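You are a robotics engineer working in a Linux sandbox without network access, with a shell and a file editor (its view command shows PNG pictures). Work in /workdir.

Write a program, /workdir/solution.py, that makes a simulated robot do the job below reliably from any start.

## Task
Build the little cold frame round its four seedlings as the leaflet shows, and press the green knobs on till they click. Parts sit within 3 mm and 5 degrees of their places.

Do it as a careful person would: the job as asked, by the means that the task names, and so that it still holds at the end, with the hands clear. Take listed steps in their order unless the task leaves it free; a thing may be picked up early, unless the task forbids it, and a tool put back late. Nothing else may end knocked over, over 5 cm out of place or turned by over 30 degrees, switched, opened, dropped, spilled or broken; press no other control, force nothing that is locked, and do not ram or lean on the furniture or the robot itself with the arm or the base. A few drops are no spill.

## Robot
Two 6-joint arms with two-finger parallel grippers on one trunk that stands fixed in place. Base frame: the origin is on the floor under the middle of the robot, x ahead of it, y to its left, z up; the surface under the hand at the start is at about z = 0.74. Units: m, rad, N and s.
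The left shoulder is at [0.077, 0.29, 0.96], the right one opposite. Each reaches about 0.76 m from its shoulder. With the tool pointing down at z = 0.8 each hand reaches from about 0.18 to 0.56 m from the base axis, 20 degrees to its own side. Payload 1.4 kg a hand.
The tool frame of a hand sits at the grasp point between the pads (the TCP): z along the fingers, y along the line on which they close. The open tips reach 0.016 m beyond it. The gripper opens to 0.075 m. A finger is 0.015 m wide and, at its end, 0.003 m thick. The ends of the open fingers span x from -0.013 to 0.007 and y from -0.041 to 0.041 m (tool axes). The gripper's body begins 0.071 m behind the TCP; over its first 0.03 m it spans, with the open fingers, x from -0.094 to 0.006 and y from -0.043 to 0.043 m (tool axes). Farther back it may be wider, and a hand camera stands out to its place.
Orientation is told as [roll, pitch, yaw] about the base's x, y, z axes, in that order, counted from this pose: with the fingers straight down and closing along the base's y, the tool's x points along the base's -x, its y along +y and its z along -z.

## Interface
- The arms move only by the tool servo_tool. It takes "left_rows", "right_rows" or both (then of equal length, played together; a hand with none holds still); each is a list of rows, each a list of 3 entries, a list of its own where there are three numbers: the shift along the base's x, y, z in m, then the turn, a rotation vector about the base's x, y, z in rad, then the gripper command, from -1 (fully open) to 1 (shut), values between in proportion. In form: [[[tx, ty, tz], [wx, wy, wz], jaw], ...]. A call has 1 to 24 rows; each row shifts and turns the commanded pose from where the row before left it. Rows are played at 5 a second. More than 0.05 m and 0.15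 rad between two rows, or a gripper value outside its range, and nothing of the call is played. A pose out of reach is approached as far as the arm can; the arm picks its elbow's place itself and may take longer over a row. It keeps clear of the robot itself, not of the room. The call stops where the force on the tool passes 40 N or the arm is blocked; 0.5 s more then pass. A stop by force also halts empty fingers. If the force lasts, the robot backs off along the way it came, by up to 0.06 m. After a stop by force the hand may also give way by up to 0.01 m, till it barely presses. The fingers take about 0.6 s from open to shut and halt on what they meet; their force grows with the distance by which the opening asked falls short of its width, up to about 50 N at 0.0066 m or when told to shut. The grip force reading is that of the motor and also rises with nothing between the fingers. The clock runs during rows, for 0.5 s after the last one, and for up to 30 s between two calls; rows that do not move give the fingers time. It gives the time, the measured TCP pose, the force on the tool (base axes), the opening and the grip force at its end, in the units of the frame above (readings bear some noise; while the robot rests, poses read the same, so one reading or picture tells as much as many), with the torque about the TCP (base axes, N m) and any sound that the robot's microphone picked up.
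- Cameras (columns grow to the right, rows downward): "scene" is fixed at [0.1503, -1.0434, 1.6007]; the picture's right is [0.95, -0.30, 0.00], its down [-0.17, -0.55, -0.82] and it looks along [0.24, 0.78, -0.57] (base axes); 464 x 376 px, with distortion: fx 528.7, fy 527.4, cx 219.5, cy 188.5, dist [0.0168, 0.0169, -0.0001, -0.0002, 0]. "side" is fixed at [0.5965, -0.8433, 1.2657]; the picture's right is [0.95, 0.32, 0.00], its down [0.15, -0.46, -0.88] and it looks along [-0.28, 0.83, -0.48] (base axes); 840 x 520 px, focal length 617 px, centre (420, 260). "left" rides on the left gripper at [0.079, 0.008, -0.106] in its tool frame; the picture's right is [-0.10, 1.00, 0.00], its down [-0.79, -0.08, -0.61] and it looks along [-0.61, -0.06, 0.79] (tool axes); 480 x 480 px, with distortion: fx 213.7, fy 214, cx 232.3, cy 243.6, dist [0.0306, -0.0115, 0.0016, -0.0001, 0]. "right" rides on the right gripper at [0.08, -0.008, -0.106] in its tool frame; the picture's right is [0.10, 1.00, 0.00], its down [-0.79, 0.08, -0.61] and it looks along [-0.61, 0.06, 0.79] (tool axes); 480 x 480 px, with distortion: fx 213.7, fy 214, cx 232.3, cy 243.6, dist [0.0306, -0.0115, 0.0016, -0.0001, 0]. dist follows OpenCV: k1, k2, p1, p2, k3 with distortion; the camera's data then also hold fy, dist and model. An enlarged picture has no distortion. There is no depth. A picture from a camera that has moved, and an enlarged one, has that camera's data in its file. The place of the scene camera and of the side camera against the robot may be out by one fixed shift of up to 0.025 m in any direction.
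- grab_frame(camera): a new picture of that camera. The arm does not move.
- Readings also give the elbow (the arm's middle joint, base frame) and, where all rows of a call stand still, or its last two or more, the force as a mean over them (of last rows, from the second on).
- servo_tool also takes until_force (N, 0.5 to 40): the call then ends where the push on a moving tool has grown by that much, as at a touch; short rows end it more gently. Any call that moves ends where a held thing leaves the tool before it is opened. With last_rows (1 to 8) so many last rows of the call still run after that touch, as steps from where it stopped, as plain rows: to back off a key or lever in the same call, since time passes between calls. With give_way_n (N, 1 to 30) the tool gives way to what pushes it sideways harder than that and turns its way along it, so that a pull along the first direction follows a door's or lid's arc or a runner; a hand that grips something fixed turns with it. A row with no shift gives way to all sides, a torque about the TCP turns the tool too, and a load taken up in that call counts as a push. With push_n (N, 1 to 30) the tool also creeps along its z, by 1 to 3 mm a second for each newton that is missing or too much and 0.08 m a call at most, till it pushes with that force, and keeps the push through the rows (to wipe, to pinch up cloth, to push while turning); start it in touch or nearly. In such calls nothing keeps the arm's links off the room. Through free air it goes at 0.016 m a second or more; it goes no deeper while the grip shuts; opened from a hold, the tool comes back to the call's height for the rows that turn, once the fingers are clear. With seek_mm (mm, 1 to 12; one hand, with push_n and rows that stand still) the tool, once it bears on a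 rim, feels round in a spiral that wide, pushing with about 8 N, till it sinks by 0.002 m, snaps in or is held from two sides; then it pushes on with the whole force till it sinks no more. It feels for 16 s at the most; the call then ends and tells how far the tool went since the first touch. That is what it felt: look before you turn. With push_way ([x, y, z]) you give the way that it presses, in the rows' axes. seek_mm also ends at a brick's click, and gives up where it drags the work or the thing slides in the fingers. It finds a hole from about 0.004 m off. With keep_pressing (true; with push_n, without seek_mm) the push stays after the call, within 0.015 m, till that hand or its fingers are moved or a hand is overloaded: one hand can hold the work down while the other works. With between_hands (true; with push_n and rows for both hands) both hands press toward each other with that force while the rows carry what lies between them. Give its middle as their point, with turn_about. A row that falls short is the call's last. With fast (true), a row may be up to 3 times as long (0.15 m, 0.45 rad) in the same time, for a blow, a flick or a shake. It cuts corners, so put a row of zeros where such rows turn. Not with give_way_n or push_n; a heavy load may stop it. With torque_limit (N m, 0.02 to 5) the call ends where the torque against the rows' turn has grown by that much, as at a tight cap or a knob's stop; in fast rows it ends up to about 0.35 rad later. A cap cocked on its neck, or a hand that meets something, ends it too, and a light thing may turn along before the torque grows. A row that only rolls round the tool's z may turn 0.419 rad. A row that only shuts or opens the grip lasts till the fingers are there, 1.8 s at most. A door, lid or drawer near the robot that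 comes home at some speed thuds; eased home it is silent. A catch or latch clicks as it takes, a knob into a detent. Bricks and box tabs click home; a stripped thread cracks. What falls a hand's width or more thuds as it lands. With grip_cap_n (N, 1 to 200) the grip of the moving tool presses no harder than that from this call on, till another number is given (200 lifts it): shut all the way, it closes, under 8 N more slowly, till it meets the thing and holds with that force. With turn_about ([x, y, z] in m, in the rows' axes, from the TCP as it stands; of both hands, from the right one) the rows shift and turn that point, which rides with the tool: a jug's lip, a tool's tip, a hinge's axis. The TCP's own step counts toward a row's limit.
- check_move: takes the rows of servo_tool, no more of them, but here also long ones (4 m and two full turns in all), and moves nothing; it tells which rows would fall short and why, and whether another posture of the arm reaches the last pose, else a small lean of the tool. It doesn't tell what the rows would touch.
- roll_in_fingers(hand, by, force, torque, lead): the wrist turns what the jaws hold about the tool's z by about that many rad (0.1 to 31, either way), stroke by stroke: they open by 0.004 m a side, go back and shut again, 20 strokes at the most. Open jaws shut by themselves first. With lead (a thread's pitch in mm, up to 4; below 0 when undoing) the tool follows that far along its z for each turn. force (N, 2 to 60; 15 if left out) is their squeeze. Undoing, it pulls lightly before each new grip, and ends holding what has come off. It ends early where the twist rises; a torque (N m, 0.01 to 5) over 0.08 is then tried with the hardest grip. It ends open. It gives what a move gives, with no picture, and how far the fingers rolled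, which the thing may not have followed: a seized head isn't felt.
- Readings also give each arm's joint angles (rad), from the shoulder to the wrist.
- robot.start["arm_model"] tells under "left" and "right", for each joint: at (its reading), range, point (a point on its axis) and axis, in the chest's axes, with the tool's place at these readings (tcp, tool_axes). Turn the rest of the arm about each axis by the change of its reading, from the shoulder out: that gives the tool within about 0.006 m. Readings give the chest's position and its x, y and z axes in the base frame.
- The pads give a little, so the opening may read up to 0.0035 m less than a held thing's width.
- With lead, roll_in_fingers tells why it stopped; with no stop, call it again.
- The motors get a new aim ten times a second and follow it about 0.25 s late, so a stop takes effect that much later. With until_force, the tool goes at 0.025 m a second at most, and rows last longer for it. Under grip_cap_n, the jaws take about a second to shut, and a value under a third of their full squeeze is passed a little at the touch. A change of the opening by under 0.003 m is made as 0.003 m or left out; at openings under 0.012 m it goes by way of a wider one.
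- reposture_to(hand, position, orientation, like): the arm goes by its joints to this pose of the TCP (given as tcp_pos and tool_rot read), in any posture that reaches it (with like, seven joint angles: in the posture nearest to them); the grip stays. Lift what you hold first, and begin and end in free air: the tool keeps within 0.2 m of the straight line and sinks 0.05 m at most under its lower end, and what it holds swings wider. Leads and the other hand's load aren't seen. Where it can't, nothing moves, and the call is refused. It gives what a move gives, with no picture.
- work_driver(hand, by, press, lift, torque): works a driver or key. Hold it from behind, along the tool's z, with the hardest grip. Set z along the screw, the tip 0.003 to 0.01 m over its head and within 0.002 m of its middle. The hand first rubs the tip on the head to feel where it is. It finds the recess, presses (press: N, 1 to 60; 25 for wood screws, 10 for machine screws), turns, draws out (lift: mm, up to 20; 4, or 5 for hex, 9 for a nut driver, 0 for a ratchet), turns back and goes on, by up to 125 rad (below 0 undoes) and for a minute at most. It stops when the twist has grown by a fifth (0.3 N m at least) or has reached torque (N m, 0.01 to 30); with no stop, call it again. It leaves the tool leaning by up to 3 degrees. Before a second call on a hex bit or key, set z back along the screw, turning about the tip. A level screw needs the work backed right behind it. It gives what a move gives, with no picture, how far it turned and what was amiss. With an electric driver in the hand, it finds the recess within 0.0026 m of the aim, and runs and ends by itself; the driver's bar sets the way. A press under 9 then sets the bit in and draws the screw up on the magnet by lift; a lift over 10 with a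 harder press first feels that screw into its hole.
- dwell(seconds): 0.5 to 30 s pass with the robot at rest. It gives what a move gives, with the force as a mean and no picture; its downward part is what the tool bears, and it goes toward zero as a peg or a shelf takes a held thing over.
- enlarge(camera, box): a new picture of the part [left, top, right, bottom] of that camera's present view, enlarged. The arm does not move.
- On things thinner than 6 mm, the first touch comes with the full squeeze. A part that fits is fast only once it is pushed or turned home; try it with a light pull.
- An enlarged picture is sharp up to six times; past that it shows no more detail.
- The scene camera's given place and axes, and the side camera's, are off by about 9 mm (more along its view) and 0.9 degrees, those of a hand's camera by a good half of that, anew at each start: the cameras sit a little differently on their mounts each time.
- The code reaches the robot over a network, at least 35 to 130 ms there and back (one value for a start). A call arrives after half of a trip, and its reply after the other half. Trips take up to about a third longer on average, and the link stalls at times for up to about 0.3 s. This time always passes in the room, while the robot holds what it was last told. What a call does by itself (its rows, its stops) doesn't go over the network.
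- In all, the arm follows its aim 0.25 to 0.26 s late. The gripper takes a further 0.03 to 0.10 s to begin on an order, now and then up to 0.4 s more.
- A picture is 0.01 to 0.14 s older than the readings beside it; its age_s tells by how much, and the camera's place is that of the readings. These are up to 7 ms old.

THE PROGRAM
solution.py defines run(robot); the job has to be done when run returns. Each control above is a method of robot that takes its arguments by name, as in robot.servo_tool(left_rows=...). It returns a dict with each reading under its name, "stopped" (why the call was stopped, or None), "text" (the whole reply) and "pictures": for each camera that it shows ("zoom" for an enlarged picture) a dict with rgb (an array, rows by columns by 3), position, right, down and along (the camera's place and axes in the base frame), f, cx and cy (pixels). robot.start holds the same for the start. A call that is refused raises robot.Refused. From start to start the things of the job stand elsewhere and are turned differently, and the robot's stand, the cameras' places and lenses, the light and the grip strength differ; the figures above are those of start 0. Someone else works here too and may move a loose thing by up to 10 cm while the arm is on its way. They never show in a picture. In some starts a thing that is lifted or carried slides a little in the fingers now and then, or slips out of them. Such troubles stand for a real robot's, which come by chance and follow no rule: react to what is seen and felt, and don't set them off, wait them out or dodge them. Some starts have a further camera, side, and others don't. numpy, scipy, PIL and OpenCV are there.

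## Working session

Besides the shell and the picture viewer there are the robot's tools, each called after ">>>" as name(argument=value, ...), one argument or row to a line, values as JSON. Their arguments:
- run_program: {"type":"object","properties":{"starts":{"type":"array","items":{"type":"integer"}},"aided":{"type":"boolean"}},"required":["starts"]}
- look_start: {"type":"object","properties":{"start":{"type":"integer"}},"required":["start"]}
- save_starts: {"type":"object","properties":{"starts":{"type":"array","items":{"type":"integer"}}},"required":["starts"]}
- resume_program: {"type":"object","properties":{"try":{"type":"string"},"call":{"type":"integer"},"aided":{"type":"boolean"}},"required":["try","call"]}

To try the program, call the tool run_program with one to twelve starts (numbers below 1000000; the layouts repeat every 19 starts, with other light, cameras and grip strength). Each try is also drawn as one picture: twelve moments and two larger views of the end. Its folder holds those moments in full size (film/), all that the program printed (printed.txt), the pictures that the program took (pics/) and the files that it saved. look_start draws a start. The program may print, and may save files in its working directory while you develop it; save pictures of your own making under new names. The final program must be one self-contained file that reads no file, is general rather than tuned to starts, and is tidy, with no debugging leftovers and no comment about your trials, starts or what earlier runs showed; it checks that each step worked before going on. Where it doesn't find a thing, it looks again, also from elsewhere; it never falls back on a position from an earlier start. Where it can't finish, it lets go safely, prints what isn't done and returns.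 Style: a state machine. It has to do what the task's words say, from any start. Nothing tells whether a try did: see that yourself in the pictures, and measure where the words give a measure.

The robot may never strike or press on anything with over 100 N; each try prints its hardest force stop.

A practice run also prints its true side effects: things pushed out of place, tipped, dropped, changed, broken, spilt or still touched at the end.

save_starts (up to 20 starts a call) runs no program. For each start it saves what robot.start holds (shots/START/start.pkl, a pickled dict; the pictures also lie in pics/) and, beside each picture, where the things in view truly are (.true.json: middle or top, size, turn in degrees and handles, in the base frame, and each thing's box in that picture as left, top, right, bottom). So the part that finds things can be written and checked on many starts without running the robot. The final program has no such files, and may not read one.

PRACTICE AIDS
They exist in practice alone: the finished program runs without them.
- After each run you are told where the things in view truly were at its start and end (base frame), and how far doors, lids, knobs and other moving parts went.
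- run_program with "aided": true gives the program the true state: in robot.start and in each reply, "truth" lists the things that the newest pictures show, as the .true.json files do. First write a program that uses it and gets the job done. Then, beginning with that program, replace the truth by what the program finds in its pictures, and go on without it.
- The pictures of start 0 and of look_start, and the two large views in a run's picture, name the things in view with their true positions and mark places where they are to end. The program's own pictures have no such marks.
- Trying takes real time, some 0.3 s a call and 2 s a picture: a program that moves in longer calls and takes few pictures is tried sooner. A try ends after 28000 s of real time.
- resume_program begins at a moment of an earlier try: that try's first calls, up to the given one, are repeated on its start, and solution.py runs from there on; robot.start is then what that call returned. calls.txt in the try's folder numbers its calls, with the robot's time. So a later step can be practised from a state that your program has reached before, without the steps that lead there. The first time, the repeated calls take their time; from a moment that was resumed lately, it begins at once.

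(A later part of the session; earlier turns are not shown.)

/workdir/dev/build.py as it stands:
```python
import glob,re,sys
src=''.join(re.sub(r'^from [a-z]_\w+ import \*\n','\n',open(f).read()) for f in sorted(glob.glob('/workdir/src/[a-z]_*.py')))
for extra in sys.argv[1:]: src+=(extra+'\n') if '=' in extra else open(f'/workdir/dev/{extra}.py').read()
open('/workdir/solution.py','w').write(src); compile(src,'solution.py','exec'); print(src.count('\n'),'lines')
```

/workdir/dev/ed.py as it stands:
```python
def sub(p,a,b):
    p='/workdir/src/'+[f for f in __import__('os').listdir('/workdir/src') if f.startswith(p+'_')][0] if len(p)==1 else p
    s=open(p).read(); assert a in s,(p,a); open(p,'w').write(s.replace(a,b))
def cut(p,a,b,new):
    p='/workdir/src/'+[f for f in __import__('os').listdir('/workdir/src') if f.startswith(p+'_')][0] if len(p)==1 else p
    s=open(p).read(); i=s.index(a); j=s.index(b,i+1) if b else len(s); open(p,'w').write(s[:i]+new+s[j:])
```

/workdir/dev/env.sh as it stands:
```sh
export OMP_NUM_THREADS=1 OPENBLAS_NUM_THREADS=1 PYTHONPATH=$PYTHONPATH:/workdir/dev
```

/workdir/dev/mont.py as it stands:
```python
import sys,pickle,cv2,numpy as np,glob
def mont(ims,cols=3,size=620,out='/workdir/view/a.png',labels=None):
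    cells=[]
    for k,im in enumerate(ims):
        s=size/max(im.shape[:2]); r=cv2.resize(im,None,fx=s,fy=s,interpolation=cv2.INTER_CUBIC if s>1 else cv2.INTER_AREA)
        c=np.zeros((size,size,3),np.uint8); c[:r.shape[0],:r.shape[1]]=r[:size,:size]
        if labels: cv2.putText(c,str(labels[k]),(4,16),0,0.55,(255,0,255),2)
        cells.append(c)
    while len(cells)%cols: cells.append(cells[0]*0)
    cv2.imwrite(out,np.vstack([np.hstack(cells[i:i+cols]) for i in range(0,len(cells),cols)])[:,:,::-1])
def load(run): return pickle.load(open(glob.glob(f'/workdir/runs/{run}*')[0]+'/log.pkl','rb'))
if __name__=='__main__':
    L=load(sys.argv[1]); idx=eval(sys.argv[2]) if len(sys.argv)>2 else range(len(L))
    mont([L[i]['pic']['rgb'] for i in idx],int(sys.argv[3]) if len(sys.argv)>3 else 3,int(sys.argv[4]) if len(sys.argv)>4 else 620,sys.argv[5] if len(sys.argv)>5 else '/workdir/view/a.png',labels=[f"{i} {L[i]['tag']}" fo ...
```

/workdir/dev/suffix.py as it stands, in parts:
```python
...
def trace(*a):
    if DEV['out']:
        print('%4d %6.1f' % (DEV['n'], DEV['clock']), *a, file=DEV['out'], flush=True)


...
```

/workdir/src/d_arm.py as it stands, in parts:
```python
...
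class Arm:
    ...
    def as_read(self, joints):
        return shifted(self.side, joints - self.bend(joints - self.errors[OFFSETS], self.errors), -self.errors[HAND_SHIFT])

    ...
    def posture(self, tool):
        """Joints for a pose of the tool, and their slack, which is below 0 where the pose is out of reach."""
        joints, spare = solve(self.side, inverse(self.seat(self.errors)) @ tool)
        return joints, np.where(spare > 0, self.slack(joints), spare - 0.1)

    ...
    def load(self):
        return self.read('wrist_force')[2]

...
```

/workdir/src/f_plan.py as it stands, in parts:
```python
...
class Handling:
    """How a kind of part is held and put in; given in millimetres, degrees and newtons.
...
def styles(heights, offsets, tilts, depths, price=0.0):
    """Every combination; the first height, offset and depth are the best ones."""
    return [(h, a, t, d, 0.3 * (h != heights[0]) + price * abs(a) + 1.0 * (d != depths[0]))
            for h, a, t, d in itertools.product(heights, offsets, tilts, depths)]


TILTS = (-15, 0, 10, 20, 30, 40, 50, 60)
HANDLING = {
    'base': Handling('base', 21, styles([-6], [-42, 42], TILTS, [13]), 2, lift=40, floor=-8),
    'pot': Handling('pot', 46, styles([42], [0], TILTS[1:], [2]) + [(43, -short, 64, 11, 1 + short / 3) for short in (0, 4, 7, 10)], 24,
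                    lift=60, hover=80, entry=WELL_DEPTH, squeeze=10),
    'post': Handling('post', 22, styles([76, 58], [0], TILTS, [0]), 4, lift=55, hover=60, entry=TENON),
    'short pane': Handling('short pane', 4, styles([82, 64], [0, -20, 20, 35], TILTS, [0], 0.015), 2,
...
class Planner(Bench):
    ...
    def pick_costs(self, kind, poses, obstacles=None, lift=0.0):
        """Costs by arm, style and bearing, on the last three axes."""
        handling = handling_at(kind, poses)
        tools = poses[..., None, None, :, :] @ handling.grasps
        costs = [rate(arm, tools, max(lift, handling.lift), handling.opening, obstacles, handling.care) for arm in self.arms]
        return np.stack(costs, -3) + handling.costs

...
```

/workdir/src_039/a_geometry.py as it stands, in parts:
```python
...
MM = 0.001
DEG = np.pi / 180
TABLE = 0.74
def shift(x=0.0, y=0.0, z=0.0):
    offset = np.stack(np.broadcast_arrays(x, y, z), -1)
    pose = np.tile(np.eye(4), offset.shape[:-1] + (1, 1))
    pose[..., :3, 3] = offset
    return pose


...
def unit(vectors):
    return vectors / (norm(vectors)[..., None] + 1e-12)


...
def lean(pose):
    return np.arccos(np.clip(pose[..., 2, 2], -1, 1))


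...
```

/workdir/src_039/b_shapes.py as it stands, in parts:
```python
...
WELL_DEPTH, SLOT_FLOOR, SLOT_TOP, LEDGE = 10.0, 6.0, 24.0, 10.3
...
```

```bash
cd /workdir/src; cat e_bench.py
```

```text
from d_arm import *

# ----------------------------------------------------------------------------
# The bench: both arms, the things on the table, and ways to look at them.
# ----------------------------------------------------------------------------

PARKED = np.array([-0.5, 0.0, 1.55, 1.4, np.pi / 2, -0.5])
UNSEEN = Thing('unseen', np.eye(4), shape=Shape([
    block((170, 900), 800, (740, 890)),
    np.vstack([block((520, 900), 800, [740] * 2), block((670, 900), 800, [1000] * 2)])], spacing=400))
FINGER_TIPS = np.array([[0.004, OPEN / 2, 0.012], [0.004, -OPEN / 2, 0.012]])
FOUND, CONFIRMED, PLAIN, CERTAIN = 0.3, 0.45, 0.55, 0.7
ATTITUDES = np.array([turn('z', yaw) @ turn('y', tilt) for tilt in np.arange(0, 181, 20) * DEG
                      for yaw in np.linspace(0, 2 * np.pi, int(16 * np.sin(tilt)) + 2)[1:]])
MARKS = ('base', 'post', 'frame', 'knob', 'post rack', 'pane rack')
SLIDE_DOUBT = spread(2, 2, yaw=0.7)

# For each kind that stands on the table: how many there are, and the least score of a match.
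STOCK = {'leaflet': (1, 0.6), 'frame': (1, 0.7), 'post rack': (1, 0.55), 'pane rack': (1, 0.5),
         'lid': (2, 0.72), 'pot': (4, 0.55), 'knob': (4, 0.3)}


def holder_doubt(thing):
    """How a thing may stand otherwise in its holder, on the table, or where it has fallen."""
    if thing.leans():
        sway = 7 if thing.kind == 'knob' else 2
        return spread(4, 4, 1, sway, sway, 5, about=inverse(thing.pose) @ shift(*thing.middle()))
    if thing.parent is None:
        return spread(4, 4, 0.5, 0.2, 0.2, 3 * bool(thing.shape.symmetry))
    return spread(2.5, 0.4, 0.3, 2, 0.2, 0.4) if 'pane' in thing.kind else spread(0.7, 0.7, 0.4, 0.4, 0.4, 1.5)


def jumps(node, hand=None):
    """The node's offset, and others farther away than a fit reaches: across the table, or between a hand's pads."""
    steps = np.vstack([np.zeros(3), ring(0.01, 0, count=6), ring(0.02, 0, count=6)])
    plane = turn('z', heading((hand or node).pose)) @ turn('x', 90 * DEG * bool(hand))
    shifted = node.offset @ shift(*(carry(plane, steps) @ node.pose[:3, :3]).T)
    return [*shifted, *turn('y', np.array([-8, 8, -16, 16, -25, 25] if hand else []) * DEG) @ node.offset]


class Trouble(Exception):
    """A step did not work. It may name a thing whose place is then in doubt."""

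    def __init__(self, reason, thing=None):
        super().__init__(reason)
        self.thing = thing


class Bench:
    def __init__(self, robot):
        self.arms = [Arm(robot, 'left'), Arm(robot, 'right')]
        self.things = []
        self.base, self.table = None, None
        self.grooves = collections.defaultdict(float)

    def all(self, kind):
        return [thing for thing in self.things if thing.kind == kind]

    def racks(self):
        return self.all('post rack') + self.all('pane rack')

    def missing(self):
        return [kind for kind, (count, _) in STOCK.items() if len(self.all(kind)) < count]

    def riders(self, node):
        return [thing for thing in self.things if thing.rides_on(node)]

    def other(self, arm):
        return self.arms[arm is self.arms[0]]

    def obstacles(self, arm):
        unseen = [] if self.all('leaflet') and len(self.racks()) == 2 else [UNSEEN]
        return [thing for thing in self.things if thing is not arm.held] + [STAND] + unseen + self.other(arm).parts()

    # Getting about.

    def travel(self, arm, joints):
        """Takes the arm to the posture. Where there is no way, or the robot holds the arm back, the other arm makes room."""
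        for _ in range(2):
            legs = arm.route(joints, self.obstacles(arm))
            stop = legs and arm.swing(legs)
            if stop:
                raise Trouble(f'the {arm.name} arm was stopped on its way: {stop}')
            if legs and norm((arm.hand.pose - arm.frames(joints)[3])[:3, 3]) < 0.025 or not self.park(self.other(arm)):
                break
        if not legs:
            raise Trouble(f'the {arm.name} arm finds no clear way')

    def park(self, arm):
        """Takes the arm out of the way if it can. Tells whether it moved."""
        legs = abs(arm.joints - PARKED).max() > 0.15 and arm.route(PARKED, self.obstacles(arm))
        return bool(legs) and not arm.swing(legs)

    def park_both(self):
        """The first arm gets a second turn, as the other one may have been in its way."""
        for arm in self.arms + self.arms[:1]:
            self.park(arm)

    def make_way(self, arm, postures):
        if arm.room(postures, self.other(arm).parts(), table=False).min() < 0.039:
            self.park(self.other(arm))

    def tour(self, arm, postures):
        """Takes the arm to each of the postures, always to the nearest one next."""
        left = list(postures)
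        while left:
            self.travel(arm, left.pop(int(np.argmin(norm(np.array(left) - arm.joints)))))
            yield

    # Looking.

    def look(self, arm, points=None, margin=12):
        """A view from the arm's camera, enlarged to the points."""
        parts = arm.parts()[:3] + self.other(arm).parts()
        screens = [carry(part.pose, solid) for part in parts for solid in part.shape.solids[:2 if part is parts[2] else None]]
        view = View(arm.snap(points, margin), arm.mount, arm.hand, screens, arm.table_colour)
        if points is None and arm.table_colour is None:
            view.measure_table()
            arm.table_colour = view.table_colour
        return view

    def first_clear(self, arm, postures, costs, points=None):
        """The cheapest of the postures in which the arm has room, and from which the other arm leaves the points in view."""
        order = np.argsort(costs)[:np.isfinite(costs).sum()]
        screens = [] if points is None else self.other(arm).parts()[2:]
        for first in range(0, min(len(order), 1500), 20):
            batch = order[first:first + 20]
            for k in batch[arm.room(postures[batch], self.obstacles(arm)) > 0.025]:
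                eye = arm.cameras(postures[k])[:3, 3]
                if sum(screen.hides(points, eye).mean() for screen in screens) < 0.15:
                    return k
        raise Trouble(f'the {arm.name} arm finds no place to look from')

    def cover(self, arm, points, count):
        """Postures that together show the points from near by, each from several places."""
        postures = arm.postures[arm.frames(arm.postures)[3][:, 2, 3] > 0.98]
        shown, distance = arm.in_sight(postures, points)
        eyes, chosen = arm.cameras(postures)[:, :3, 3], []
        steepness = (eyes[:, 2:] - points[:, 2]) / distance
        worth, need = shown * ramp(distance, 0.8, 0.5) * ramp(steepness, 0.45, 0.8), np.ones(len(points))
        for _ in range(count):
            fresh = np.all([norm(eyes - eyes[k]) > 0.1 for k in chosen], axis=0)
            chosen.append(self.first_clear(arm, postures, -(worth @ need) * fresh))
            need *= 1 - 0.6 * worth[chosen[-1]]
        return postures[chosen]

    def watch(self, arm, points, elevation, anew=False):
        """Takes the arm to where it sees the points well, if it can; with anew, from another direction than now.

        A part in the other hand is watched obliquely to that hand's own view, and past its fingers.
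        """
        postures, other = np.vstack([arm.joints, arm.postures]), self.other(arm)
        shown, distance = arm.in_sight(postures, points)
        eyes = arm.cameras(postures)[:, :3, 3]
        sights = unit(eyes - points.mean(0))
        costs = 20 * (1 - shown.mean(1)) + distance.mean(1).clip(0.22, None) / 0.08 + 0.3 * norm(postures - arm.joints)
        costs += ((np.arcsin(sights[:, 2]) - elevation) / (15 * DEG)) ** 2 + 8 * anew * (norm(sights - sights[0]) < 25 * DEG)
        costs[0] -= 1.0
        if other.held:
            own_sight = other.cameras(other.joints)[:2, 3] - points.mean(0)[:2]
            costs += 10 * (abs(unit(sights[:, :2]) @ unit(own_sight)) - 0.4) ** 2
            hidden, fingers = np.ones(len(costs)), other.parts()[:2]
            for k in np.argsort(costs)[:300]:
                eye = eyes[k] + other.held.middle() - points.mean(0)
                places = carry(other.held.pose, edges_toward(other.held, eye)[:, :3])
                hidden[k] = sum(finger.hides(places, eye).mean() for finger in fingers)
            costs += 10 * hidden
        try:
            best = self.first_clear(arm, postures, costs, points)
        except Trouble:
            return
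        if best:
            self.travel(arm, postures[best])

    def nearer_arm(self, point):
        return self.arms[int(point[1] < 0)]

    def match(self, views, thing, freedom, holder, sure=0.0):
        """Fits the thing, and the holder with what is fixed to it, to the views. Gives the two matching shares.

        Where a share is less than sure, it tries farther around. A round part has to match far better there, as its lean hardly shows.
        """
        marks = [other for other in self.things if holder and other.rides_on(holder) and other is not thing and other.kind in MARKS]
        hand = thing.parent if thing.parent is not holder else None
        freedoms = {holder: SLIDE_DOUBT} if holder else {}
        freedoms.update({view.parent: view.parent.doubt for view in views if marks or not hand})
        task = {**freedoms, thing: freedom}, [thing] + marks, views, self.things
        known, holder_known = thing.offset, holder and holder.offset
        shares = fit(*task)
        if min(shares[0], max(shares[1:], default=1)) < sure:
            node = thing if hand else holder or thing
            shares = best_fit(node, jumps(node, hand), *task, max(0.04 if thing.shape.symmetry else 0.18, CONFIRMED - shares[0]))
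        share, holder_share = shares[0], max(shares[1:], default=0)
        if holder and max(share, holder_share) < FOUND:
            holder.offset = holder_known
        if share < FOUND:
            thing.offset = known
        elif thing.kind == 'post' and not hand and self.face_post(thing, views):
            raise Trouble('the grooves of a post face another way than they seemed to')
        return share, holder_share

    # Calibration.

    def sight_fingers(self, arm):
        """Where the tips of the open fingers are in the camera's frame, or None."""
        arm.grip(OPEN)
        picture = arm.snap(carry(arm.hand.pose, block((-10, 7), 42, (-15, 16)) * MM), 20)
        fingers = [Thing('finger', pose, arm.hand, FINGER_EDGES) for pose in finger_poses(OPEN)]
        for depth in (0, 10, -10, 20, -20):
            view = View(picture, arm.mount @ shift(z=depth * MM), arm.hand)
            for size in (1.0, 0.3):
                shares = fit({view: size * spread(4, 4, 4, 0.5, 0.5, 0.5)}, fingers, [view])
            if shares.min() > 0.55:
                return carry(inverse(view.offset), FINGER_TIPS)
        return None

    def sight_base(self, view):
        """The base's pose as a view from an arm that is not yet calibrated has it, or None."""
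        found = search(SHAPES['base'], [view], level=TABLE + BOARD * MM, count=1)[0][0]
        for yaw in (0, 90, 12, -12, 45, -45):
            base = Thing('base', found @ turn('z', yaw * DEG))
            ray = unit((inverse(base.pose) @ view.pose)[:3, 3])
            if fit({base: np.c_[spread(8, 8, 8, 3, 3, 4), np.r_[0.03 * ray, 0, 0, 0]]}, [base], [view]) > 0.75:
                fit({base: spread(5, 5, 5, 2, 2, 2)}, [base], [view])
                return base.pose
        return None

    def varied_postures(self, arm, count):
        """Postures that show the whole base and differ as much as they can."""
        shown, distance = arm.in_sight(arm.postures, self.base.corners())
        steep = arm.cameras(arm.postures)[:, 2, 3] - TABLE > 0.55 * distance.mean(1)
        postures = arm.postures[shown.all(1) & steep & (distance.mean(1) < 0.5)]
        apart, chosen = norm(postures - postures.mean(0)), []
        for _ in range(count):
            chosen.append(postures[self.first_clear(arm, postures, -apart)])
            apart = np.min([norm((postures - joints) * (2, 2, 2, 2, 2, 0.7)) for joints in chosen], axis=0)
        return chosen

    def calibrate(self, sightings, tips):
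        """Finds the arms' errors and the base's place. Gives the misfit of each sighting.

        sightings: (arm, read joints, the base in the camera), arm after arm; tips: for each arm, its finger tips in the camera.
        The readings are taken to be nearly right in the posture in which an arm began.
        """
        owners, joints, bases = map(np.array, zip(*sightings))

        def unpack(values):
            errors = dict(zip(self.arms, values[3:].reshape(2, -1) * ERROR_SIZES))
            return shift(*values[:2], TABLE + BOARD * MM) @ turn('z', values[2]), errors

        def misfits(values):
            base, errors = unpack(values)
            cameras = np.concatenate([arm.tool_at(joints[owners == arm], errors[arm]) @ arm.mount_at(errors[arm]) for arm in self.arms])
            of_base = untwist(inverse(base) @ cameras @ bases) / ([0.8 * MM] * 3 + [0.15 * DEG] * 3)
            of_tips = [(carry(arm.mount_at(errors[arm]), seen) - FINGER_TIPS) / (0.2 * MM) for arm, seen in tips.items()]
            at_first = [(arm.tool_at(arm.first_joints, errors[arm]) - chain(arm.side, arm.first_joints)[3])[:3, 3] / (0.004, 0.007, 0.0015)
                        for arm in self.arms]
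            return np.r_[of_base.ravel(), np.ravel(of_tips), np.ravel(at_first), values[3:]]

        start = np.r_[self.base.pose[:2, 3], heading(self.base.pose), np.ravel([arm.errors / ERROR_SIZES for arm in self.arms])]
        solution = least_squares(misfits, start, loss='soft_l1', f_scale=2.5, x_scale='jac')
        self.base.offset, errors = unpack(solution.x)
        for arm in self.arms:
            arm.errors = errors[arm]
            arm.renew_hand()
        return norm(solution.fun[:6 * len(sightings)].reshape(-1, 6))

    # Finding things.

    def spot(self, kind, views):
        """Adds the things of the kind that the views show and that are missing from the known ones."""
        count, least = STOCK[kind]
        for pose, score in search(SHAPES[kind], views, count=count + 2):
            known = self.all(kind)
            if score > least and len(known) < count and all(norm((pose - thing.pose)[:2, 3]) > 0.025 for thing in known):
                thing = Thing(kind, pose)
                fit({thing: spread(6, 6, yaw=4 * bool(thing.shape.symmetry))}, [thing], views, self.things)
                self.things.append(thing)
                if 'rack' in kind:
                    self.fill_rack(thing)

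    def face_post(self, post, views):
        """Turns the post so that its grooves are where the views so far show them. Gives the quarter turns."""
        signs = self.grooves[post] + sum(groove_signs(post, view, self.things) for view in views)
        quarters = int(np.argmax(signs + np.roll(signs, -1)))
        post.offset = post.offset @ turn('z', quarters * 90 * DEG)
        self.grooves[post] = np.roll(signs, -quarters)
        return quarters

    def faces_known(self, post):
        return (self.grooves[post][:2] - self.grooves[post][2:]).min() > 0.8

    def find_again(self, holder, views):
        """Moves the base or a rack to where the views show it."""
        known = holder.offset
        found = [pose @ turn('z', np.pi * (pose[:2, 0] @ known[:2, 0] < 0)) for pose, _ in search(holder.shape, views, known[2, 3], 3)]
        best_fit(holder, [known] + found, {holder: spread(6, 6, yaw=4)}, [holder], views, self.things, 0.1)

    def outline_table(self):
        """The table reaches at least as far as the things that stand on it."""
        corners = np.vstack([thing.corners() for thing in self.things])
        self.table = ConvexHull(corners[corners[:, 2] < TABLE + 5 * MM, :2]).equations

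    def on_table(self, poses, margin=-0.015):
        return (poses[..., :2, 3] @ self.table[:, :2].T + self.table[:, 2]).max(-1) < margin

    def close_views(self, points):
        arm, views = self.nearer_arm(points.mean(0)), []
        for elevation, anew in ((80, False), (45, True)):
            self.watch(arm, points, elevation * DEG, anew)
            views.append(self.look(arm, points, 25))
        return views

    def green_guesses(self, thing, views, others):
        """Near views and poses for a lost pot or knob: every attitude, with its green where no other thing explains it."""
        spots = Spots(thing.kind, views, others)
        for _ in range(3):
            place, votes = spots.take_best()
            if votes > Spots.LEAST:
                near = self.close_views(place + block(*[thing.shape.radius + 0.03] * 2, 0.02))
                place = Spots(thing.kind, views + near * 3, others).take_best(np.c_[place - 0.05, place + 0.05])[0]
                poses = shift(*place) @ ATTITUDES @ shift(*-Thing(thing.kind, STANDING).mark())
                heights = clearance([Thing(thing.kind, poses)], [])
                if Spots(thing.kind, near).votes(place[None]) > Spots.LEAST:
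                    yield near, poses[heights > min(heights.max(), 0) - 0.015]

    def pale_guesses(self, thing, views, others):
        """Near views and poses for a lost part: where it seems to rest on the table, a board or the walls, and tipped from there."""
        levels = TABLE + np.array([0, BOARD, BOARD + POST_HEIGHT + FRAME_HEIGHT]) * MM
        found = [Thing(thing.kind, pose) for rest in RESTS.get(thing.kind, []) for level in levels
                 for pose, score in search(thing.shape, views, level, 10, rest) if score > FOUND and self.on_table(pose, 0.11)]
        found = [guess for guess in found if clearance([guess], others, table=False)[0] > -4 * MM]
        found.sort(key=lambda guess: -fit({guess: holder_doubt(guess)}, [guess], views, others)[0])
        roll, pitch = grid((0, -12, 12, -25, 25), (0, -12, 12, -25, 25)).T * DEG
        for guess in found[:4]:
            middle = shift(*guess.middle())
            near = self.close_views(guess.middle() + block(*[thing.shape.radius] * 2, 0.02))
            yield near, middle @ turn('x', roll) @ turn('y', pitch) @ inverse(middle) @ guess.pose

    def examine(self, thing, views, poses):
        """Finds out how a part stands or lies, beginning at each of the poses. Tells whether it is there."""
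        freedom, thing.parent = spread(6, 6, 6, 8, 8, 8 * bool(thing.shape.symmetry), about=shift(*thing.shape.centre)), None
        best_fit(thing, poses, {thing: freedom, **{view.parent: view.parent.doubt for view in views}}, [thing], views, self.things)
        if (abs(carry(inverse(self.base.pose), thing.middle()[None])[0, :2]) < self.base.shape.skin.max(0)[:2]).all():
            thing.ride(self.base)
        if thing.kind == 'post':
            ends = thing.offset @ [np.eye(4), shift(z=POST_HEIGHT * MM) @ DOWN @ turn('z', 90 * DEG)]
            best_fit(thing, ends, {thing: 0.3 * freedom}, [thing], views, self.things)
            self.grooves.pop(thing, None)
            self.face_post(thing, views)
        if self.match(views, thing, 0.3 * freedom, thing.parent)[0] < (CONFIRMED if thing.kind in GREENS else PLAIN):
            return False
        height = thing.corners()[:, 2].min() - TABLE
        if not thing.parent and height < 6 * MM:
            thing.offset = shift(z=-height) @ thing.pose if lean(thing.pose) > 4 * DEG else upright(thing.pose, TABLE)
        return True

    def seek(self, thing, views, others):
        """Looks for a lost part in its holder, and then all over the table. Tells whether it is found."""
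        last = thing.offset, thing.parent
        if thing.parent and self.match(self.close_views(thing.corners()), thing, holder_doubt(thing), thing.parent, CERTAIN)[0] > CONFIRMED:
            return True
        guesses = self.green_guesses if thing.kind in GREENS else self.pale_guesses
        if any(self.examine(thing, *guess) for guess in guesses(thing, views, others)):
            return True
        thing.offset, thing.parent = last
        return False

    def fill_rack(self, rack):
        if rack.kind == 'post rack':
            self.things += [Thing('post', shift(0, y * MM, BOARD * MM), rack) for y in POST_HOLES]
        else:
            self.things += [Thing('long pane' if y > 0 else 'short pane', shift(0, y * MM, SLOT_FLOOR * MM), rack) for y in PANE_SLOTS]

    def check_rack(self, rack):
        """Measures a rack and its parts from near by, from further places where a view leaves doubts."""
        parts = [thing for thing in self.riders(rack) if thing is not rack]
        posts = [part for part in parts if part.kind == 'post']
        points = np.vstack([part.corners() for part in parts + [rack]])
        arm = self.nearer_arm(points.mean(0))
        for elevation in (60, 80, 45):
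            self.watch(arm, points[::max(1, len(points) // 30)], elevation * DEG)
            views = [self.look(arm, points, 30)]
            for size in (2.0, 0.5):
                shares = list(fit({rack: size * spread(4, 4, 0.5, yaw=2)}, [rack], views, self.things))
            shares += [fit({part: holder_doubt(part)}, [part], views, self.things)[0] for part in parts]
            for post in posts:
                self.face_post(post, views)
            if min(shares) > FOUND and all(map(self.faces_known, posts)):
                return
```

```bash
cd /workdir/dev; . ./env.sh; cat > /tmp/e.py <<'E'
from ed import *
sub('f',"""    'pot': Handling('pot', 46, styles([42], [0], TILTS[1:], [2]) + [(43, -short, 64, 11, 1 + short / 3) for short in (0, 4, 7, 10)], 24,
                    lift=60, hover=80, entry=WELL_DEPTH, squeeze=10),""",
"""    'pot': Handling('pot', 46, styles([42], [0], TILTS[1:], [2]) + AT_ARMS_LENGTH, 24, lift=60, hover=80, entry=WELL_DEPTH, squeeze=10),""")
sub('f',"""TILTS = (-15, 0, 10, 20, 30, 40, 50, 60)
""","""TILTS = (-15, 0, 10, 20, 30, 40, 50, 60)
# A far pot is taken by the very finger tips, with the hand as flat as its camera allows.
AT_ARMS_LENGTH = [(43, 0, 64, 11, 1)] + [(43.3, -short, 66, 11, 1.2 + short ** 2 / 12) for short in (0, 2, 4, 6, 8)]
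""")
E
python /tmp/e.py 2>&1 || PYTHONPATH=. python /tmp/e.py; python build.py suffix; cat > w8.py <<'E'
from util import *
runs=[os.path.basename(d) for d in sorted(glob.glob('/workdir/runs/0[34]*')) if os.path.exists(d+'/snaps/0.pkl')]
for run in runs:
    n=int(next(l for l in open(f'/workdir/runs/{run}/trace.txt') if 'STATE survey' in l).split()[0])
    j=load(f'/workdir/runs/{run}/snaps/{n}.pkl')[2]
    d=np.arange(-20,25.)*MM; u=unit(np.array([.692,.273]))
    c=j.pick_costs('pot',shift(.752+d*u[0],-.027+d*u[1],TABLE))
    k=np.unravel_index(c[20].argmin(),c[20].shape)
    q,s=j.arms[k[0]].posture(shift(.752,-.027,TABLE)@HANDLING['pot'].grasps[k[1],k[2]])
    print(run,round(d[np.isfinite(c.min((1,2,3)))].max()*1000),k[0],k[1],'%.2f'%c[20].min(),'elbow %.2f read %.2f'%(q[2],j.arms[k[0]].as_read(q)[2]))
print([ (round(180-lean(g)/DEG), (g[:3,3]*1000).round(1)) for g in HANDLING['pot'].grasps[:,0]])
E
python w8.py
```

```text
2458 lines
030_start108 4 1 10 7.07 elbow 0.55 read 0.47
030_start109 5 1 10 6.05 elbow 0.54 read 0.51
030_start110 7 1 9 5.32 elbow 0.49 read 0.53
030_start111 5 1 10 5.99 elbow 0.54 read 0.52
030_start112 6 1 9 5.46 elbow 0.49 read 0.50
030_start113 6 1 9 5.52 elbow 0.48 read 0.57
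030_start114 6 1 9 5.63 elbow 0.49 read 0.54
030_start115 5 1 10 6.25 elbow 0.55 read 0.50
032_start110 6 1 9 5.41 elbow 0.49 read 0.53
032_start23 3 1 11 7.73 elbow 0.59 read 0.51
032_start24 5 1 10 6.03 elbow 0.55 read 0.52
032_start32 4 1 10 7.02 elbow 0.55 read 0.47
033_start35 6 1 9 5.43 elbow 0.49 read 0.58
033_start36 6 1 9 5.57 elbow 0.49 read 0.54
033_start37 6 1 9 5.68 elbow 0.48 read 0.61
033_start38 7 1 9 5.29 elbow 0.50 read 0.63
033_start39 2 1 11 8.92 elbow 0.59 read 0.46
033_start40 5 1 10 6.28 elbow 0.55 read 0.50
033_start41 6 1 9 5.50 elbow 0.49 read 0.55
033_start42 5 1 10 6.28 elbow 0.55 read 0.50
033_start43 6 1 9 5.57 elbow 0.49 read 0.61
033_start44 2 1 11 8.57 elbow 0.59 read 0.47
033_start45 6 1 9 5.65 elbow 0.49 read 0.61
033_start46 7 1 9 5.28 elbow 0.49 read 0.63
034_start47 6 1 9 5.57 elbow 0.49 read 0.61
034_start48 6 1 9 5.58 elbow 0.49 read 0.61
034_start49 6 1 9 5.57 elbow 0.49 read 0.61
034_start50 6 1 9 5.55 elbow 0.49 read 0.61
034_start51 1 1 12 9.99 elbow 0.63 read 0.52
034_start52 4 1 10 6.58 elbow 0.54 read 0.48
034_start53 6 1 9 5.71 elbow 0.49 read 0.60
034_start54 6 1 9 5.37 elbow 0.49 read 0.55
036_start55 6 1 9 5.60 elbow 0.49 read 0.50
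036_start56 6 1 9 5.91 elbow 0.49 read 0.60
036_start58 1 1 12 10.33 elbow 0.63 read 0.50
036_start61 3 1 11 7.82 elbow 0.59 read 0.51
036_start65 7 1 9 5.32 elbow 0.49 read 0.62
036_start66 7 1 9 5.28 elbow 0.49 read 0.61
036_start67 6 1 9 5.79 elbow 0.49 read 0.61
036_start68 6 1 9 5.44 elbow 0.49 read 0.62
036_start69 6 1 9 5.61 elbow 0.49 read 0.61
036_start70 3 1 11 8.01 elbow 0.60 read 0.50
036_start71 5 1 10 6.28 elbow 0.54 read 0.50
036_start72 6 1 9 5.66 elbow 0.49 read 0.61
039_start73 6 1 9 5.36 elbow 0.49 read 0.56
039_start74 6 1 9 5.42 elbow 0.49 read 0.50
039_start75 6 1 9 5.72 elbow 0.49 read 0.61
039_start76 6 1 9 5.37 elbow 0.50 read 0.62
039_start77 1 1 12 10.25 elbow 0.63 read 0.50
039_start78 4 1 10 6.42 elbow 0.55 read 0.49
039_start79 6 1 9 5.53 elbow 0.49 read 0.60
039_start80 2 1 11 8.36 elbow 0.59 read 0.48
039_start81 6 1 9 5.49 elbow 0.49 read 0.62
039_start82 2 1 11 8.53 elbow 0.59 read 0.47
039_start83 6 1 9 5.80 elbow 0.49 read 0.57
039_start89 5 1 10 5.96 elbow 0.55 read 0.52
043_start84 7 1 9 5.29 elbow 0.49 read 0.63
043_start85 6 1 9 5.52 elbow 0.49 read 0.59
043_start86 6 1 9 5.48 elbow 0.49 read 0.61
043_start87 6 1 9 5.64 elbow 0.49 read 0.61
043_start88 6 1 9 5.75 elbow 0.49 read 0.60
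043_start90 6 1 9 5.66 elbow 0.49 read 0.52
043_start91 6 1 9 5.78 elbow 0.49 read 0.60
043_start92 7 1 9 5.30 elbow 0.49 read 0.55
043_start93 6 1 9 5.51 elbow 0.49 read 0.49
043_start94 6 1 9 5.84 elbow 0.49 read 0.60
043_start95 6 1 9 5.48 elbow 0.49 read 0.62
043_start96 2 1 11 8.90 elbow 0.59 read 0.46
[(0, array([-2.,  0., 44.])), (10, array([-2.3,  0. , 43.6])), (20, array([-2.6,  0. , 43.2])), (30, array([-2.7,  0. , 42.7])), (40, array([-2.8,  0. , 42.2])), (50, array([-2.8,  0. , 41.8])), (60, array([-2.7,  0. , 41.3])), (64, array([-10.8,   0. ,  46. ])), (66, array([-10.9,   0. ,  45.9])), (66, array([-12.9,   0. ,  45.9])), (66, array([-14.9,   0. ,  45.9])), (66, array([-16.9,   0. ,  45.9])), (66, array([-18.9,   0. ,  45.9]))]
```

```bash
cd /workdir/dev; . ./env.sh; ls ../runs/043_start91/snaps | sort -n | head -30 | tr '\n' ' '; python build.py suffix "STOP_AFTER=['pot']"
```

```text
0.pkl 40.pkl 63.pkl 75.pkl 77.pkl 83.pkl 85.pkl 86.pkl 94.pkl 98.pkl 116.pkl 118.pkl 120.pkl 129.pkl 132.pkl 149.pkl 151.pkl 153.pkl 168.pkl 171.pkl 198.pkl 205.pkl 208.pkl 222.pkl 224.pkl 226.pkl 257.pkl 291.pkl 325.pkl 359.pkl 2459 lines
```

>>> run_program(
  starts=[91,72,53,34,15,110],
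)

```text
start 91: the program ran to its end; ended at 991 s after 567 calls; force stops 0; side effects: none; picture: runs/049_start91/film.png
truly, at the start (base frame, m): frame base middle [0.434, 0.161, 0.751], turned -83.0 degrees; potted seedling middle [0.752, -0.027, 0.776], turned -171.0 degrees; potted seedling middle [0.453, -0.103, 0.776], turned -23.0 degrees; potted seedling middle [0.427, -0.193, 0.776], turned -155.0 degrees; potted seedling middle [0.391, -0.326, 0.776], turned 97.0 degrees; corner post middle [0.543, -0.02, 0.814], turned 175.0 degrees; corner post middle [0.538, -0.076, 0.814], turned 85.0 degrees; corner post middle [0.534, -0.132, 0.814], turned 175.0 degrees; corner post middle [0.529, -0.187, 0.814], turned 85.0 degrees; short pane middle [0.496, 0.446, 0.791], turned -81.0 degrees; short pane middle [0.536, 0.452, 0.791], turned -81.0 degrees; long pane middle [0.575, 0.459, 0.791], turned -81.0 degrees; long pane middle [0.615, 0.465, 0.791], turned -81.0 degrees; top frame middle [0.355, 0.484, 0.748], turned -93.0 degrees; frame lid middle [0.317, -0.03, 0.755], turned -91.0 degrees; frame lid middle [0.302, -0.171, 0.755], turned -82.0 degrees
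truly, at the end (base frame, m): frame base middle [0.434, 0.161, 0.751], turned -83.0 degrees; potted seedling middle [0.752, -0.027, 0.776], turned -171.0 degrees; potted seedling middle [0.458, 0.207, 0.788], turned -38.0 degrees; potted seedling middle [0.41, 0.117, 0.788], turned -88.0 degrees; potted seedling middle [0.47, 0.122, 0.788], turned 89.0 degrees; corner post middle [0.543, -0.02, 0.814], turned 175.0 degrees; corner post middle [0.538, -0.076, 0.814], turned 85.0 degrees; corner post middle [0.534, -0.132, 0.814], turned 175.0 degrees; corner post middle [0.529, -0.187, 0.814], turned 85.0 degrees; short pane middle [0.496, 0.446, 0.791], turned -81.0 degrees; short pane middle [0.536, 0.452, 0.791], turned -81.0 degrees; long pane middle [0.575, 0.459, 0.791], turned -81.0 degrees; long pane middle [0.615, 0.465, 0.791], turned -81.0 degrees; top frame middle [0.355, 0.484, 0.748], turned -93.0 degrees; frame lid middle [0.317, -0.03, 0.755], turned -91.0 degrees; frame lid middle [0.302, -0.171, 0.755], turned -82.0 degrees
167 choose trouble: no grasp gets a pot to its place
200 choose trouble: no grasp gets a pot to its place
237 choose trouble: no grasp gets a pot to its place
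278 choose trouble: no grasp gets a pot to its place
319 choose trouble: no grasp gets a pot to its place
360 choose trouble: no grasp gets a pot to its place
401 choose trouble: no grasp gets a pot to its place
442 choose trouble: no grasp gets a pot to its place
483 choose trouble: no grasp gets a pot to its place
524 choose trouble: no grasp gets a pot to its place
565 choose trouble: no grasp gets a pot to its place
Stopped, since no grasp gets a pot to its place.
Not done: 1 x pot, 4 x post, 2 x short pane, 2 x long pane, 1 x frame, 4 x knob, 2 x lid.
done {'pot': 3, 'post': 0, 'short pane': 0, 'long pane': 0, 'frame': 0, 'knob': 0, 'lid': 0} real 883 cpu 185

start 72: the program ran to its end; ended at 995 s after 600 calls; force stops 0; side effects: none; picture: runs/049_start72/film.png
truly, at the start (base frame, m): frame base middle [0.434, 0.161, 0.751], turned -83.0 degrees; potted seedling middle [0.752, -0.027, 0.776], turned -171.0 degrees; potted seedling middle [0.453, -0.103, 0.776], turned -23.0 degrees; potted seedling middle [0.427, -0.193, 0.776], turned -155.0 degrees; potted seedling middle [0.391, -0.326, 0.776], turned 97.0 degrees; corner post middle [0.543, -0.02, 0.814], turned 175.0 degrees; corner post middle [0.538, -0.076, 0.814], turned 85.0 degrees; corner post middle [0.534, -0.132, 0.814], turned 175.0 degrees; corner post middle [0.529, -0.187, 0.814], turned 85.0 degrees; short pane middle [0.496, 0.446, 0.791], turned -81.0 degrees; short pane middle [0.536, 0.452, 0.791], turned -81.0 degrees; long pane middle [0.575, 0.459, 0.791], turned -81.0 degrees; long pane middle [0.615, 0.465, 0.791], turned -81.0 degrees; top frame middle [0.355, 0.484, 0.748], turned -93.0 degrees; frame lid middle [0.317, -0.03, 0.755], turned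 -91.0 degrees; frame lid middle [0.302, -0.171, 0.755], turned -82.0 degrees
truly, at the end (base frame, m): frame base middle [0.434, 0.161, 0.751], turned -83.0 degrees; potted seedling middle [0.752, -0.027, 0.776], turned -171.0 degrees; potted seedling middle [0.459, 0.205, 0.788], turned -17.0 degrees; potted seedling middle [0.41, 0.116, 0.788], turned -105.0 degrees; potted seedling middle [0.469, 0.122, 0.788], turned 89.0 degrees; corner post middle [0.543, -0.02, 0.814], turned 175.0 degrees; corner post middle [0.538, -0.076, 0.814], turned 85.0 degrees; corner post middle [0.534, -0.132, 0.814], turned 175.0 degrees; corner post middle [0.529, -0.187, 0.814], turned 85.0 degrees; short pane middle [0.496, 0.446, 0.791], turned -81.0 degrees; short pane middle [0.536, 0.452, 0.791], turned -81.0 degrees; long pane middle [0.575, 0.459, 0.791], turned -81.0 degrees; long pane middle [0.615, 0.465, 0.791], turned -81.0 degrees; top frame middle [0.355, 0.484, 0.748], turned -93.0 degrees; frame lid middle [0.317, -0.03, 0.755], turned -91.0 degrees; frame lid middle [0.302, -0.171, 0.755], turned -82.0 degrees
208 choose trouble: no grasp gets a pot to its place
241 choose trouble: no grasp gets a pot to its place
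278 choose trouble: no grasp gets a pot to its place
318 choose trouble: no grasp gets a pot to its place
358 choose trouble: no grasp gets a pot to its place
398 choose trouble: no grasp gets a pot to its place
438 choose trouble: no grasp gets a pot to its place
478 choose trouble: no grasp gets a pot to its place
518 choose trouble: no grasp gets a pot to its place
558 choose trouble: no grasp gets a pot to its place
598 choose trouble: no grasp gets a pot to its place
Stopped, since no grasp gets a pot to its place.
Not done: 1 x pot, 4 x post, 2 x short pane, 2 x long pane, 1 x frame, 4 x knob, 2 x lid.
done {'pot': 3, 'post': 0, 'short pane': 0, 'long pane': 0, 'frame': 0, 'knob': 0, 'lid': 0} real 872 cpu 186

start 53: the program ran to its end; ended at 951 s after 585 calls; force stops 0; side effects: none; picture: runs/049_start53/film.png
truly, at the start (base frame, m): frame base middle [0.434, 0.161, 0.751], turned -83.0 degrees; potted seedling middle [0.752, -0.027, 0.776], turned -171.0 degrees; potted seedling middle [0.453, -0.103, 0.776], turned -23.0 degrees; potted seedling middle [0.427, -0.193, 0.776], turned -155.0 degrees; potted seedling middle [0.391, -0.326, 0.776], turned 97.0 degrees; corner post middle [0.543, -0.02, 0.814], turned 175.0 degrees; corner post middle [0.538, -0.076, 0.814], turned 85.0 degrees; corner post middle [0.534, -0.132, 0.814], turned 175.0 degrees; corner post middle [0.529, -0.187, 0.814], turned 85.0 degrees; short pane middle [0.496, 0.446, 0.791], turned -81.0 degrees; short pane middle [0.536, 0.452, 0.791], turned -81.0 degrees; long pane middle [0.575, 0.459, 0.791], turned -81.0 degrees; long pane middle [0.615, 0.465, 0.791], turned -81.0 degrees; top frame middle [0.355, 0.484, 0.748], turned -93.0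 degrees; frame lid middle [0.317, -0.03, 0.755], turned -91.0 degrees; frame lid middle [0.302, -0.171, 0.755], turned -82.0 degrees
truly, at the end (base frame, m): frame base middle [0.434, 0.161, 0.751], turned -83.0 degrees; potted seedling middle [0.752, -0.027, 0.776], turned -171.0 degrees; potted seedling middle [0.458, 0.205, 0.788], turned -32.0 degrees; potted seedling middle [0.408, 0.115, 0.788], turned -89.0 degrees; potted seedling middle [0.469, 0.124, 0.788], turned 89.0 degrees; corner post middle [0.543, -0.02, 0.814], turned 175.0 degrees; corner post middle [0.538, -0.076, 0.814], turned 85.0 degrees; corner post middle [0.534, -0.132, 0.814], turned 175.0 degrees; corner post middle [0.529, -0.187, 0.814], turned 85.0 degrees; short pane middle [0.496, 0.446, 0.791], turned -81.0 degrees; short pane middle [0.536, 0.452, 0.791], turned -81.0 degrees; long pane middle [0.575, 0.459, 0.791], turned -81.0 degrees; long pane middle [0.615, 0.465, 0.791], turned -81.0 degrees; top frame middle [0.355, 0.484, 0.748], turned -93.0 degrees; frame lid middle [0.317, -0.03, 0.755], turned -91.0 degrees; frame lid middle [0.302, -0.171, 0.755], turned -82.0 degrees
75 grasp trouble: the knob is not where it should be
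227 choose trouble: no grasp gets a pot to its place
263 choose trouble: no grasp gets a pot to its place
303 choose trouble: no grasp gets a pot to its place
343 choose trouble: no grasp gets a pot to its place
383 choose trouble: no grasp gets a pot to its place
423 choose trouble: no grasp gets a pot to its place
463 choose trouble: no grasp gets a pot to its place
503 choose trouble: no grasp gets a pot to its place
543 choose trouble: no grasp gets a pot to its place
583 choose trouble: no grasp gets a pot to its place
Stopped, since no grasp gets a pot to its place.
Not done: 1 x pot, 4 x post, 2 x short pane, 2 x long pane, 1 x frame, 4 x knob, 2 x lid.
done {'pot': 3, 'post': 0, 'short pane': 0, 'long pane': 0, 'frame': 0, 'knob': 0, 'lid': 0} real 824 cpu 183

start 34: the program ran to its end; ended at 953 s after 563 calls; force stops 0; side effects: none; picture: runs/049_start34/film.png
truly, at the start (base frame, m): frame base middle [0.434, 0.161, 0.751], turned -83.0 degrees; potted seedling middle [0.752, -0.027, 0.776], turned -171.0 degrees; potted seedling middle [0.453, -0.103, 0.776], turned -23.0 degrees; potted seedling middle [0.427, -0.193, 0.776], turned -155.0 degrees; potted seedling middle [0.391, -0.326, 0.776], turned 97.0 degrees; corner post middle [0.543, -0.02, 0.814], turned 175.0 degrees; corner post middle [0.538, -0.076, 0.814], turned 85.0 degrees; corner post middle [0.534, -0.132, 0.814], turned 175.0 degrees; corner post middle [0.529, -0.187, 0.814], turned 85.0 degrees; short pane middle [0.496, 0.446, 0.791], turned -81.0 degrees; short pane middle [0.536, 0.452, 0.791], turned -81.0 degrees; long pane middle [0.575, 0.459, 0.791], turned -81.0 degrees; long pane middle [0.615, 0.465, 0.791], turned -81.0 degrees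; top frame middle [0.355, 0.484, 0.748], turned -93.0 degrees; frame lid middle [0.317, -0.03, 0.755], turned -91.0 degrees; frame lid middle [0.302, -0.171, 0.755], turned -82.0 degrees
truly, at the end (base frame, m): frame base middle [0.434, 0.161, 0.751], turned -83.0 degrees; potted seedling middle [0.752, -0.027, 0.776], turned -171.0 degrees; potted seedling middle [0.458, 0.205, 0.788], turned -17.0 degrees; potted seedling middle [0.409, 0.115, 0.788], turned -103.0 degrees; potted seedling middle [0.469, 0.124, 0.788], turned 89.0 degrees; corner post middle [0.543, -0.02, 0.814], turned 175.0 degrees; corner post middle [0.538, -0.076, 0.814], turned 85.0 degrees; corner post middle [0.534, -0.132, 0.814], turned 175.0 degrees; corner post middle [0.529, -0.187, 0.814], turned 85.0 degrees; short pane middle [0.496, 0.446, 0.791], turned -81.0 degrees; short pane middle [0.536, 0.452, 0.791], turned -81.0 degrees; long pane middle [0.575, 0.459, 0.791], turned -81.0 degrees; long pane middle [0.615, 0.465, 0.791], turned -81.0 degrees; top frame middle [0.355, 0.484, 0.748], turned -93.0 degrees; frame lid middle [0.317, -0.03, 0.755], turned -91.0 degrees; frame lid middle [0.302, -0.171, 0.755], turned -82.0 degrees
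171 choose trouble: no grasp gets a pot to its place
204 choose trouble: no grasp gets a pot to its place
241 choose trouble: no grasp gets a pot to its place
281 choose trouble: no grasp gets a pot to its place
321 choose trouble: no grasp gets a pot to its place
361 choose trouble: no grasp gets a pot to its place
401 choose trouble: no grasp gets a pot to its place
441 choose trouble: no grasp gets a pot to its place
481 choose trouble: no grasp gets a pot to its place
521 choose trouble: no grasp gets a pot to its place
561 choose trouble: no grasp gets a pot to its place
Stopped, since no grasp gets a pot to its place.
Not done: 1 x pot, 4 x post, 2 x short pane, 2 x long pane, 1 x frame, 4 x knob, 2 x lid.
done {'pot': 3, 'post': 0, 'short pane': 0, 'long pane': 0, 'frame': 0, 'knob': 0, 'lid': 0} real 854 cpu 186

start 15: the program ran to its end; ended at 933 s after 592 calls; force stops 0; side effects: none; picture: runs/049_start15/film.png
truly, at the start (base frame, m): frame base middle [0.434, 0.161, 0.751], turned -83.0 degrees; potted seedling middle [0.752, -0.027, 0.776], turned -171.0 degrees; potted seedling middle [0.453, -0.103, 0.776], turned -23.0 degrees; potted seedling middle [0.427, -0.193, 0.776], turned -155.0 degrees; potted seedling middle [0.391, -0.326, 0.776], turned 97.0 degrees; corner post middle [0.543, -0.02, 0.814], turned 175.0 degrees; corner post middle [0.538, -0.076, 0.814], turned 85.0 degrees; corner post middle [0.534, -0.132, 0.814], turned 175.0 degrees; corner post middle [0.529, -0.187, 0.814], turned 85.0 degrees; short pane middle [0.496, 0.446, 0.791], turned -81.0 degrees; short pane middle [0.536, 0.452, 0.791], turned -81.0 degrees; long pane middle [0.575, 0.459, 0.791], turned -81.0 degrees; long pane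 middle [0.615, 0.465, 0.791], turned -81.0 degrees; top frame middle [0.355, 0.484, 0.748], turned -93.0 degrees; frame lid middle [0.317, -0.03, 0.755], turned -91.0 degrees; frame lid middle [0.302, -0.171, 0.755], turned -82.0 degrees
truly, at the end (base frame, m): frame base middle [0.434, 0.161, 0.751], turned -83.0 degrees; potted seedling middle [0.752, -0.027, 0.776], turned -171.0 degrees; potted seedling middle [0.46, 0.206, 0.788], turned -16.0 degrees; potted seedling middle [0.41, 0.117, 0.788], turned -89.0 degrees; potted seedling middle [0.47, 0.122, 0.788], turned 88.0 degrees; corner post middle [0.543, -0.02, 0.814], turned 175.0 degrees; corner post middle [0.538, -0.076, 0.814], turned 85.0 degrees; corner post middle [0.534, -0.132, 0.814], turned 175.0 degrees; corner post middle [0.529, -0.187, 0.814], turned 85.0 degrees; short pane middle [0.496, 0.446, 0.791], turned -81.0 degrees; short pane middle [0.536, 0.452, 0.791], turned -81.0 degrees; long pane middle [0.575, 0.459, 0.791], turned -81.0 degrees; long pane middle [0.615, 0.465, 0.791], turned -81.0 degrees; top frame middle [0.355, 0.484, 0.748], turned -93.0 degrees; frame lid middle [0.317, -0.03, 0.755], turned -91.0 degrees; frame lid middle [0.302, -0.171, 0.755], turned -82.0 degrees
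201 choose trouble: no grasp gets a pot to its place
233 choose trouble: no grasp gets a pot to its place
270 choose trouble: no grasp gets a pot to its place
310 choose trouble: no grasp gets a pot to its place
350 choose trouble: no grasp gets a pot to its place
390 choose trouble: no grasp gets a pot to its place
430 choose trouble: no grasp gets a pot to its place
470 choose trouble: no grasp gets a pot to its place
510 choose trouble: no grasp gets a pot to its place
550 choose trouble: no grasp gets a pot to its place
590 choose trouble: no grasp gets a pot to its place
Stopped, since no grasp gets a pot to its place.
Not done: 1 x pot, 4 x post, 2 x short pane, 2 x long pane, 1 x frame, 4 x knob, 2 x lid.
done {'pot': 3, 'post': 0, 'short pane': 0, 'long pane': 0, 'frame': 0, 'knob': 0, 'lid': 0} real 856 cpu 187

start 110: the program ran to its end; ended at 638 s after 399 calls; force stops 0; side effects: frame knob on the floor; picture: runs/049_start110/film.png
truly, at the start (base frame, m): frame base middle [0.434, 0.161, 0.751], turned -83.0 degrees; potted seedling middle [0.752, -0.027, 0.776], turned -171.0 degrees; potted seedling middle [0.453, -0.103, 0.776], turned -23.0 degrees; potted seedling middle [0.427, -0.193, 0.776], turned -155.0 degrees; potted seedling middle [0.391, -0.326, 0.776], turned 97.0 degrees; corner post middle [0.543, -0.02, 0.814], turned 175.0 degrees; corner post middle [0.538, -0.076, 0.814], turned 85.0 degrees; corner post middle [0.534, -0.132, 0.814], turned 175.0 degrees; corner post middle [0.529, -0.187, 0.814], turned 85.0 degrees; short pane middle [0.496, 0.446, 0.791], turned -81.0 degrees; short pane middle [0.536, 0.452, 0.791], turned -81.0 degrees; long pane middle [0.575, 0.459, 0.791], turned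 -81.0 degrees; long pane middle [0.615, 0.465, 0.791], turned -81.0 degrees; top frame middle [0.355, 0.484, 0.748], turned -93.0 degrees; frame lid middle [0.317, -0.03, 0.755], turned -91.0 degrees; frame lid middle [0.302, -0.171, 0.755], turned -82.0 degrees
truly, at the end (base frame, m): frame base middle [0.434, 0.161, 0.751], turned -83.0 degrees; potted seedling middle [0.752, -0.027, 0.776], turned -171.0 degrees; potted seedling middle [0.453, -0.103, 0.776], turned -23.0 degrees; potted seedling middle [0.427, -0.193, 0.776], turned -155.0 degrees; potted seedling middle [0.391, -0.326, 0.776], turned 97.0 degrees; corner post middle [0.543, -0.02, 0.814], turned 175.0 degrees; corner post middle [0.538, -0.076, 0.814], turned 85.0 degrees; corner post middle [0.534, -0.132, 0.814], turned 175.0 degrees; corner post middle [0.529, -0.187, 0.814], turned 85.0 degrees; short pane middle [0.496, 0.446, 0.791], turned -81.0 degrees; short pane middle [0.536, 0.452, 0.791], turned -81.0 degrees; long pane middle [0.575, 0.459, 0.791], turned -81.0 degrees; long pane middle [0.615, 0.465, 0.791], turned -81.0 degrees; top frame middle [0.355, 0.484, 0.748], turned -93.0 degrees; frame lid middle [0.317, -0.03, 0.755], turned -91.0 degrees; frame lid middle [0.302, -0.171, 0.755], turned -82.0 degrees
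74 insert trouble: the knob is not where it should be
82 verify trouble: the knob is not where it should be
113 survey trouble: a knob is not to be found
145 survey trouble: a knob is not to be found
181 survey trouble: a knob is not to be found
217 survey trouble: a knob is not to be found
253 survey trouble: a knob is not to be found
289 survey trouble: a knob is not to be found
325 survey trouble: a knob is not to be found
361 survey trouble: a knob is not to be found
397 survey trouble: a knob is not to be found
Stopped, since a knob is not to be found.
Not done: 4 x pot, 4 x post, 2 x short pane, 2 x long pane, 1 x frame, 4 x knob, 2 x lid.
done {'pot': 0, 'post': 0, 'short pane': 0, 'long pane': 0, 'frame': 0, 'knob': 0, 'lid': 0} real 540 cpu 97
```

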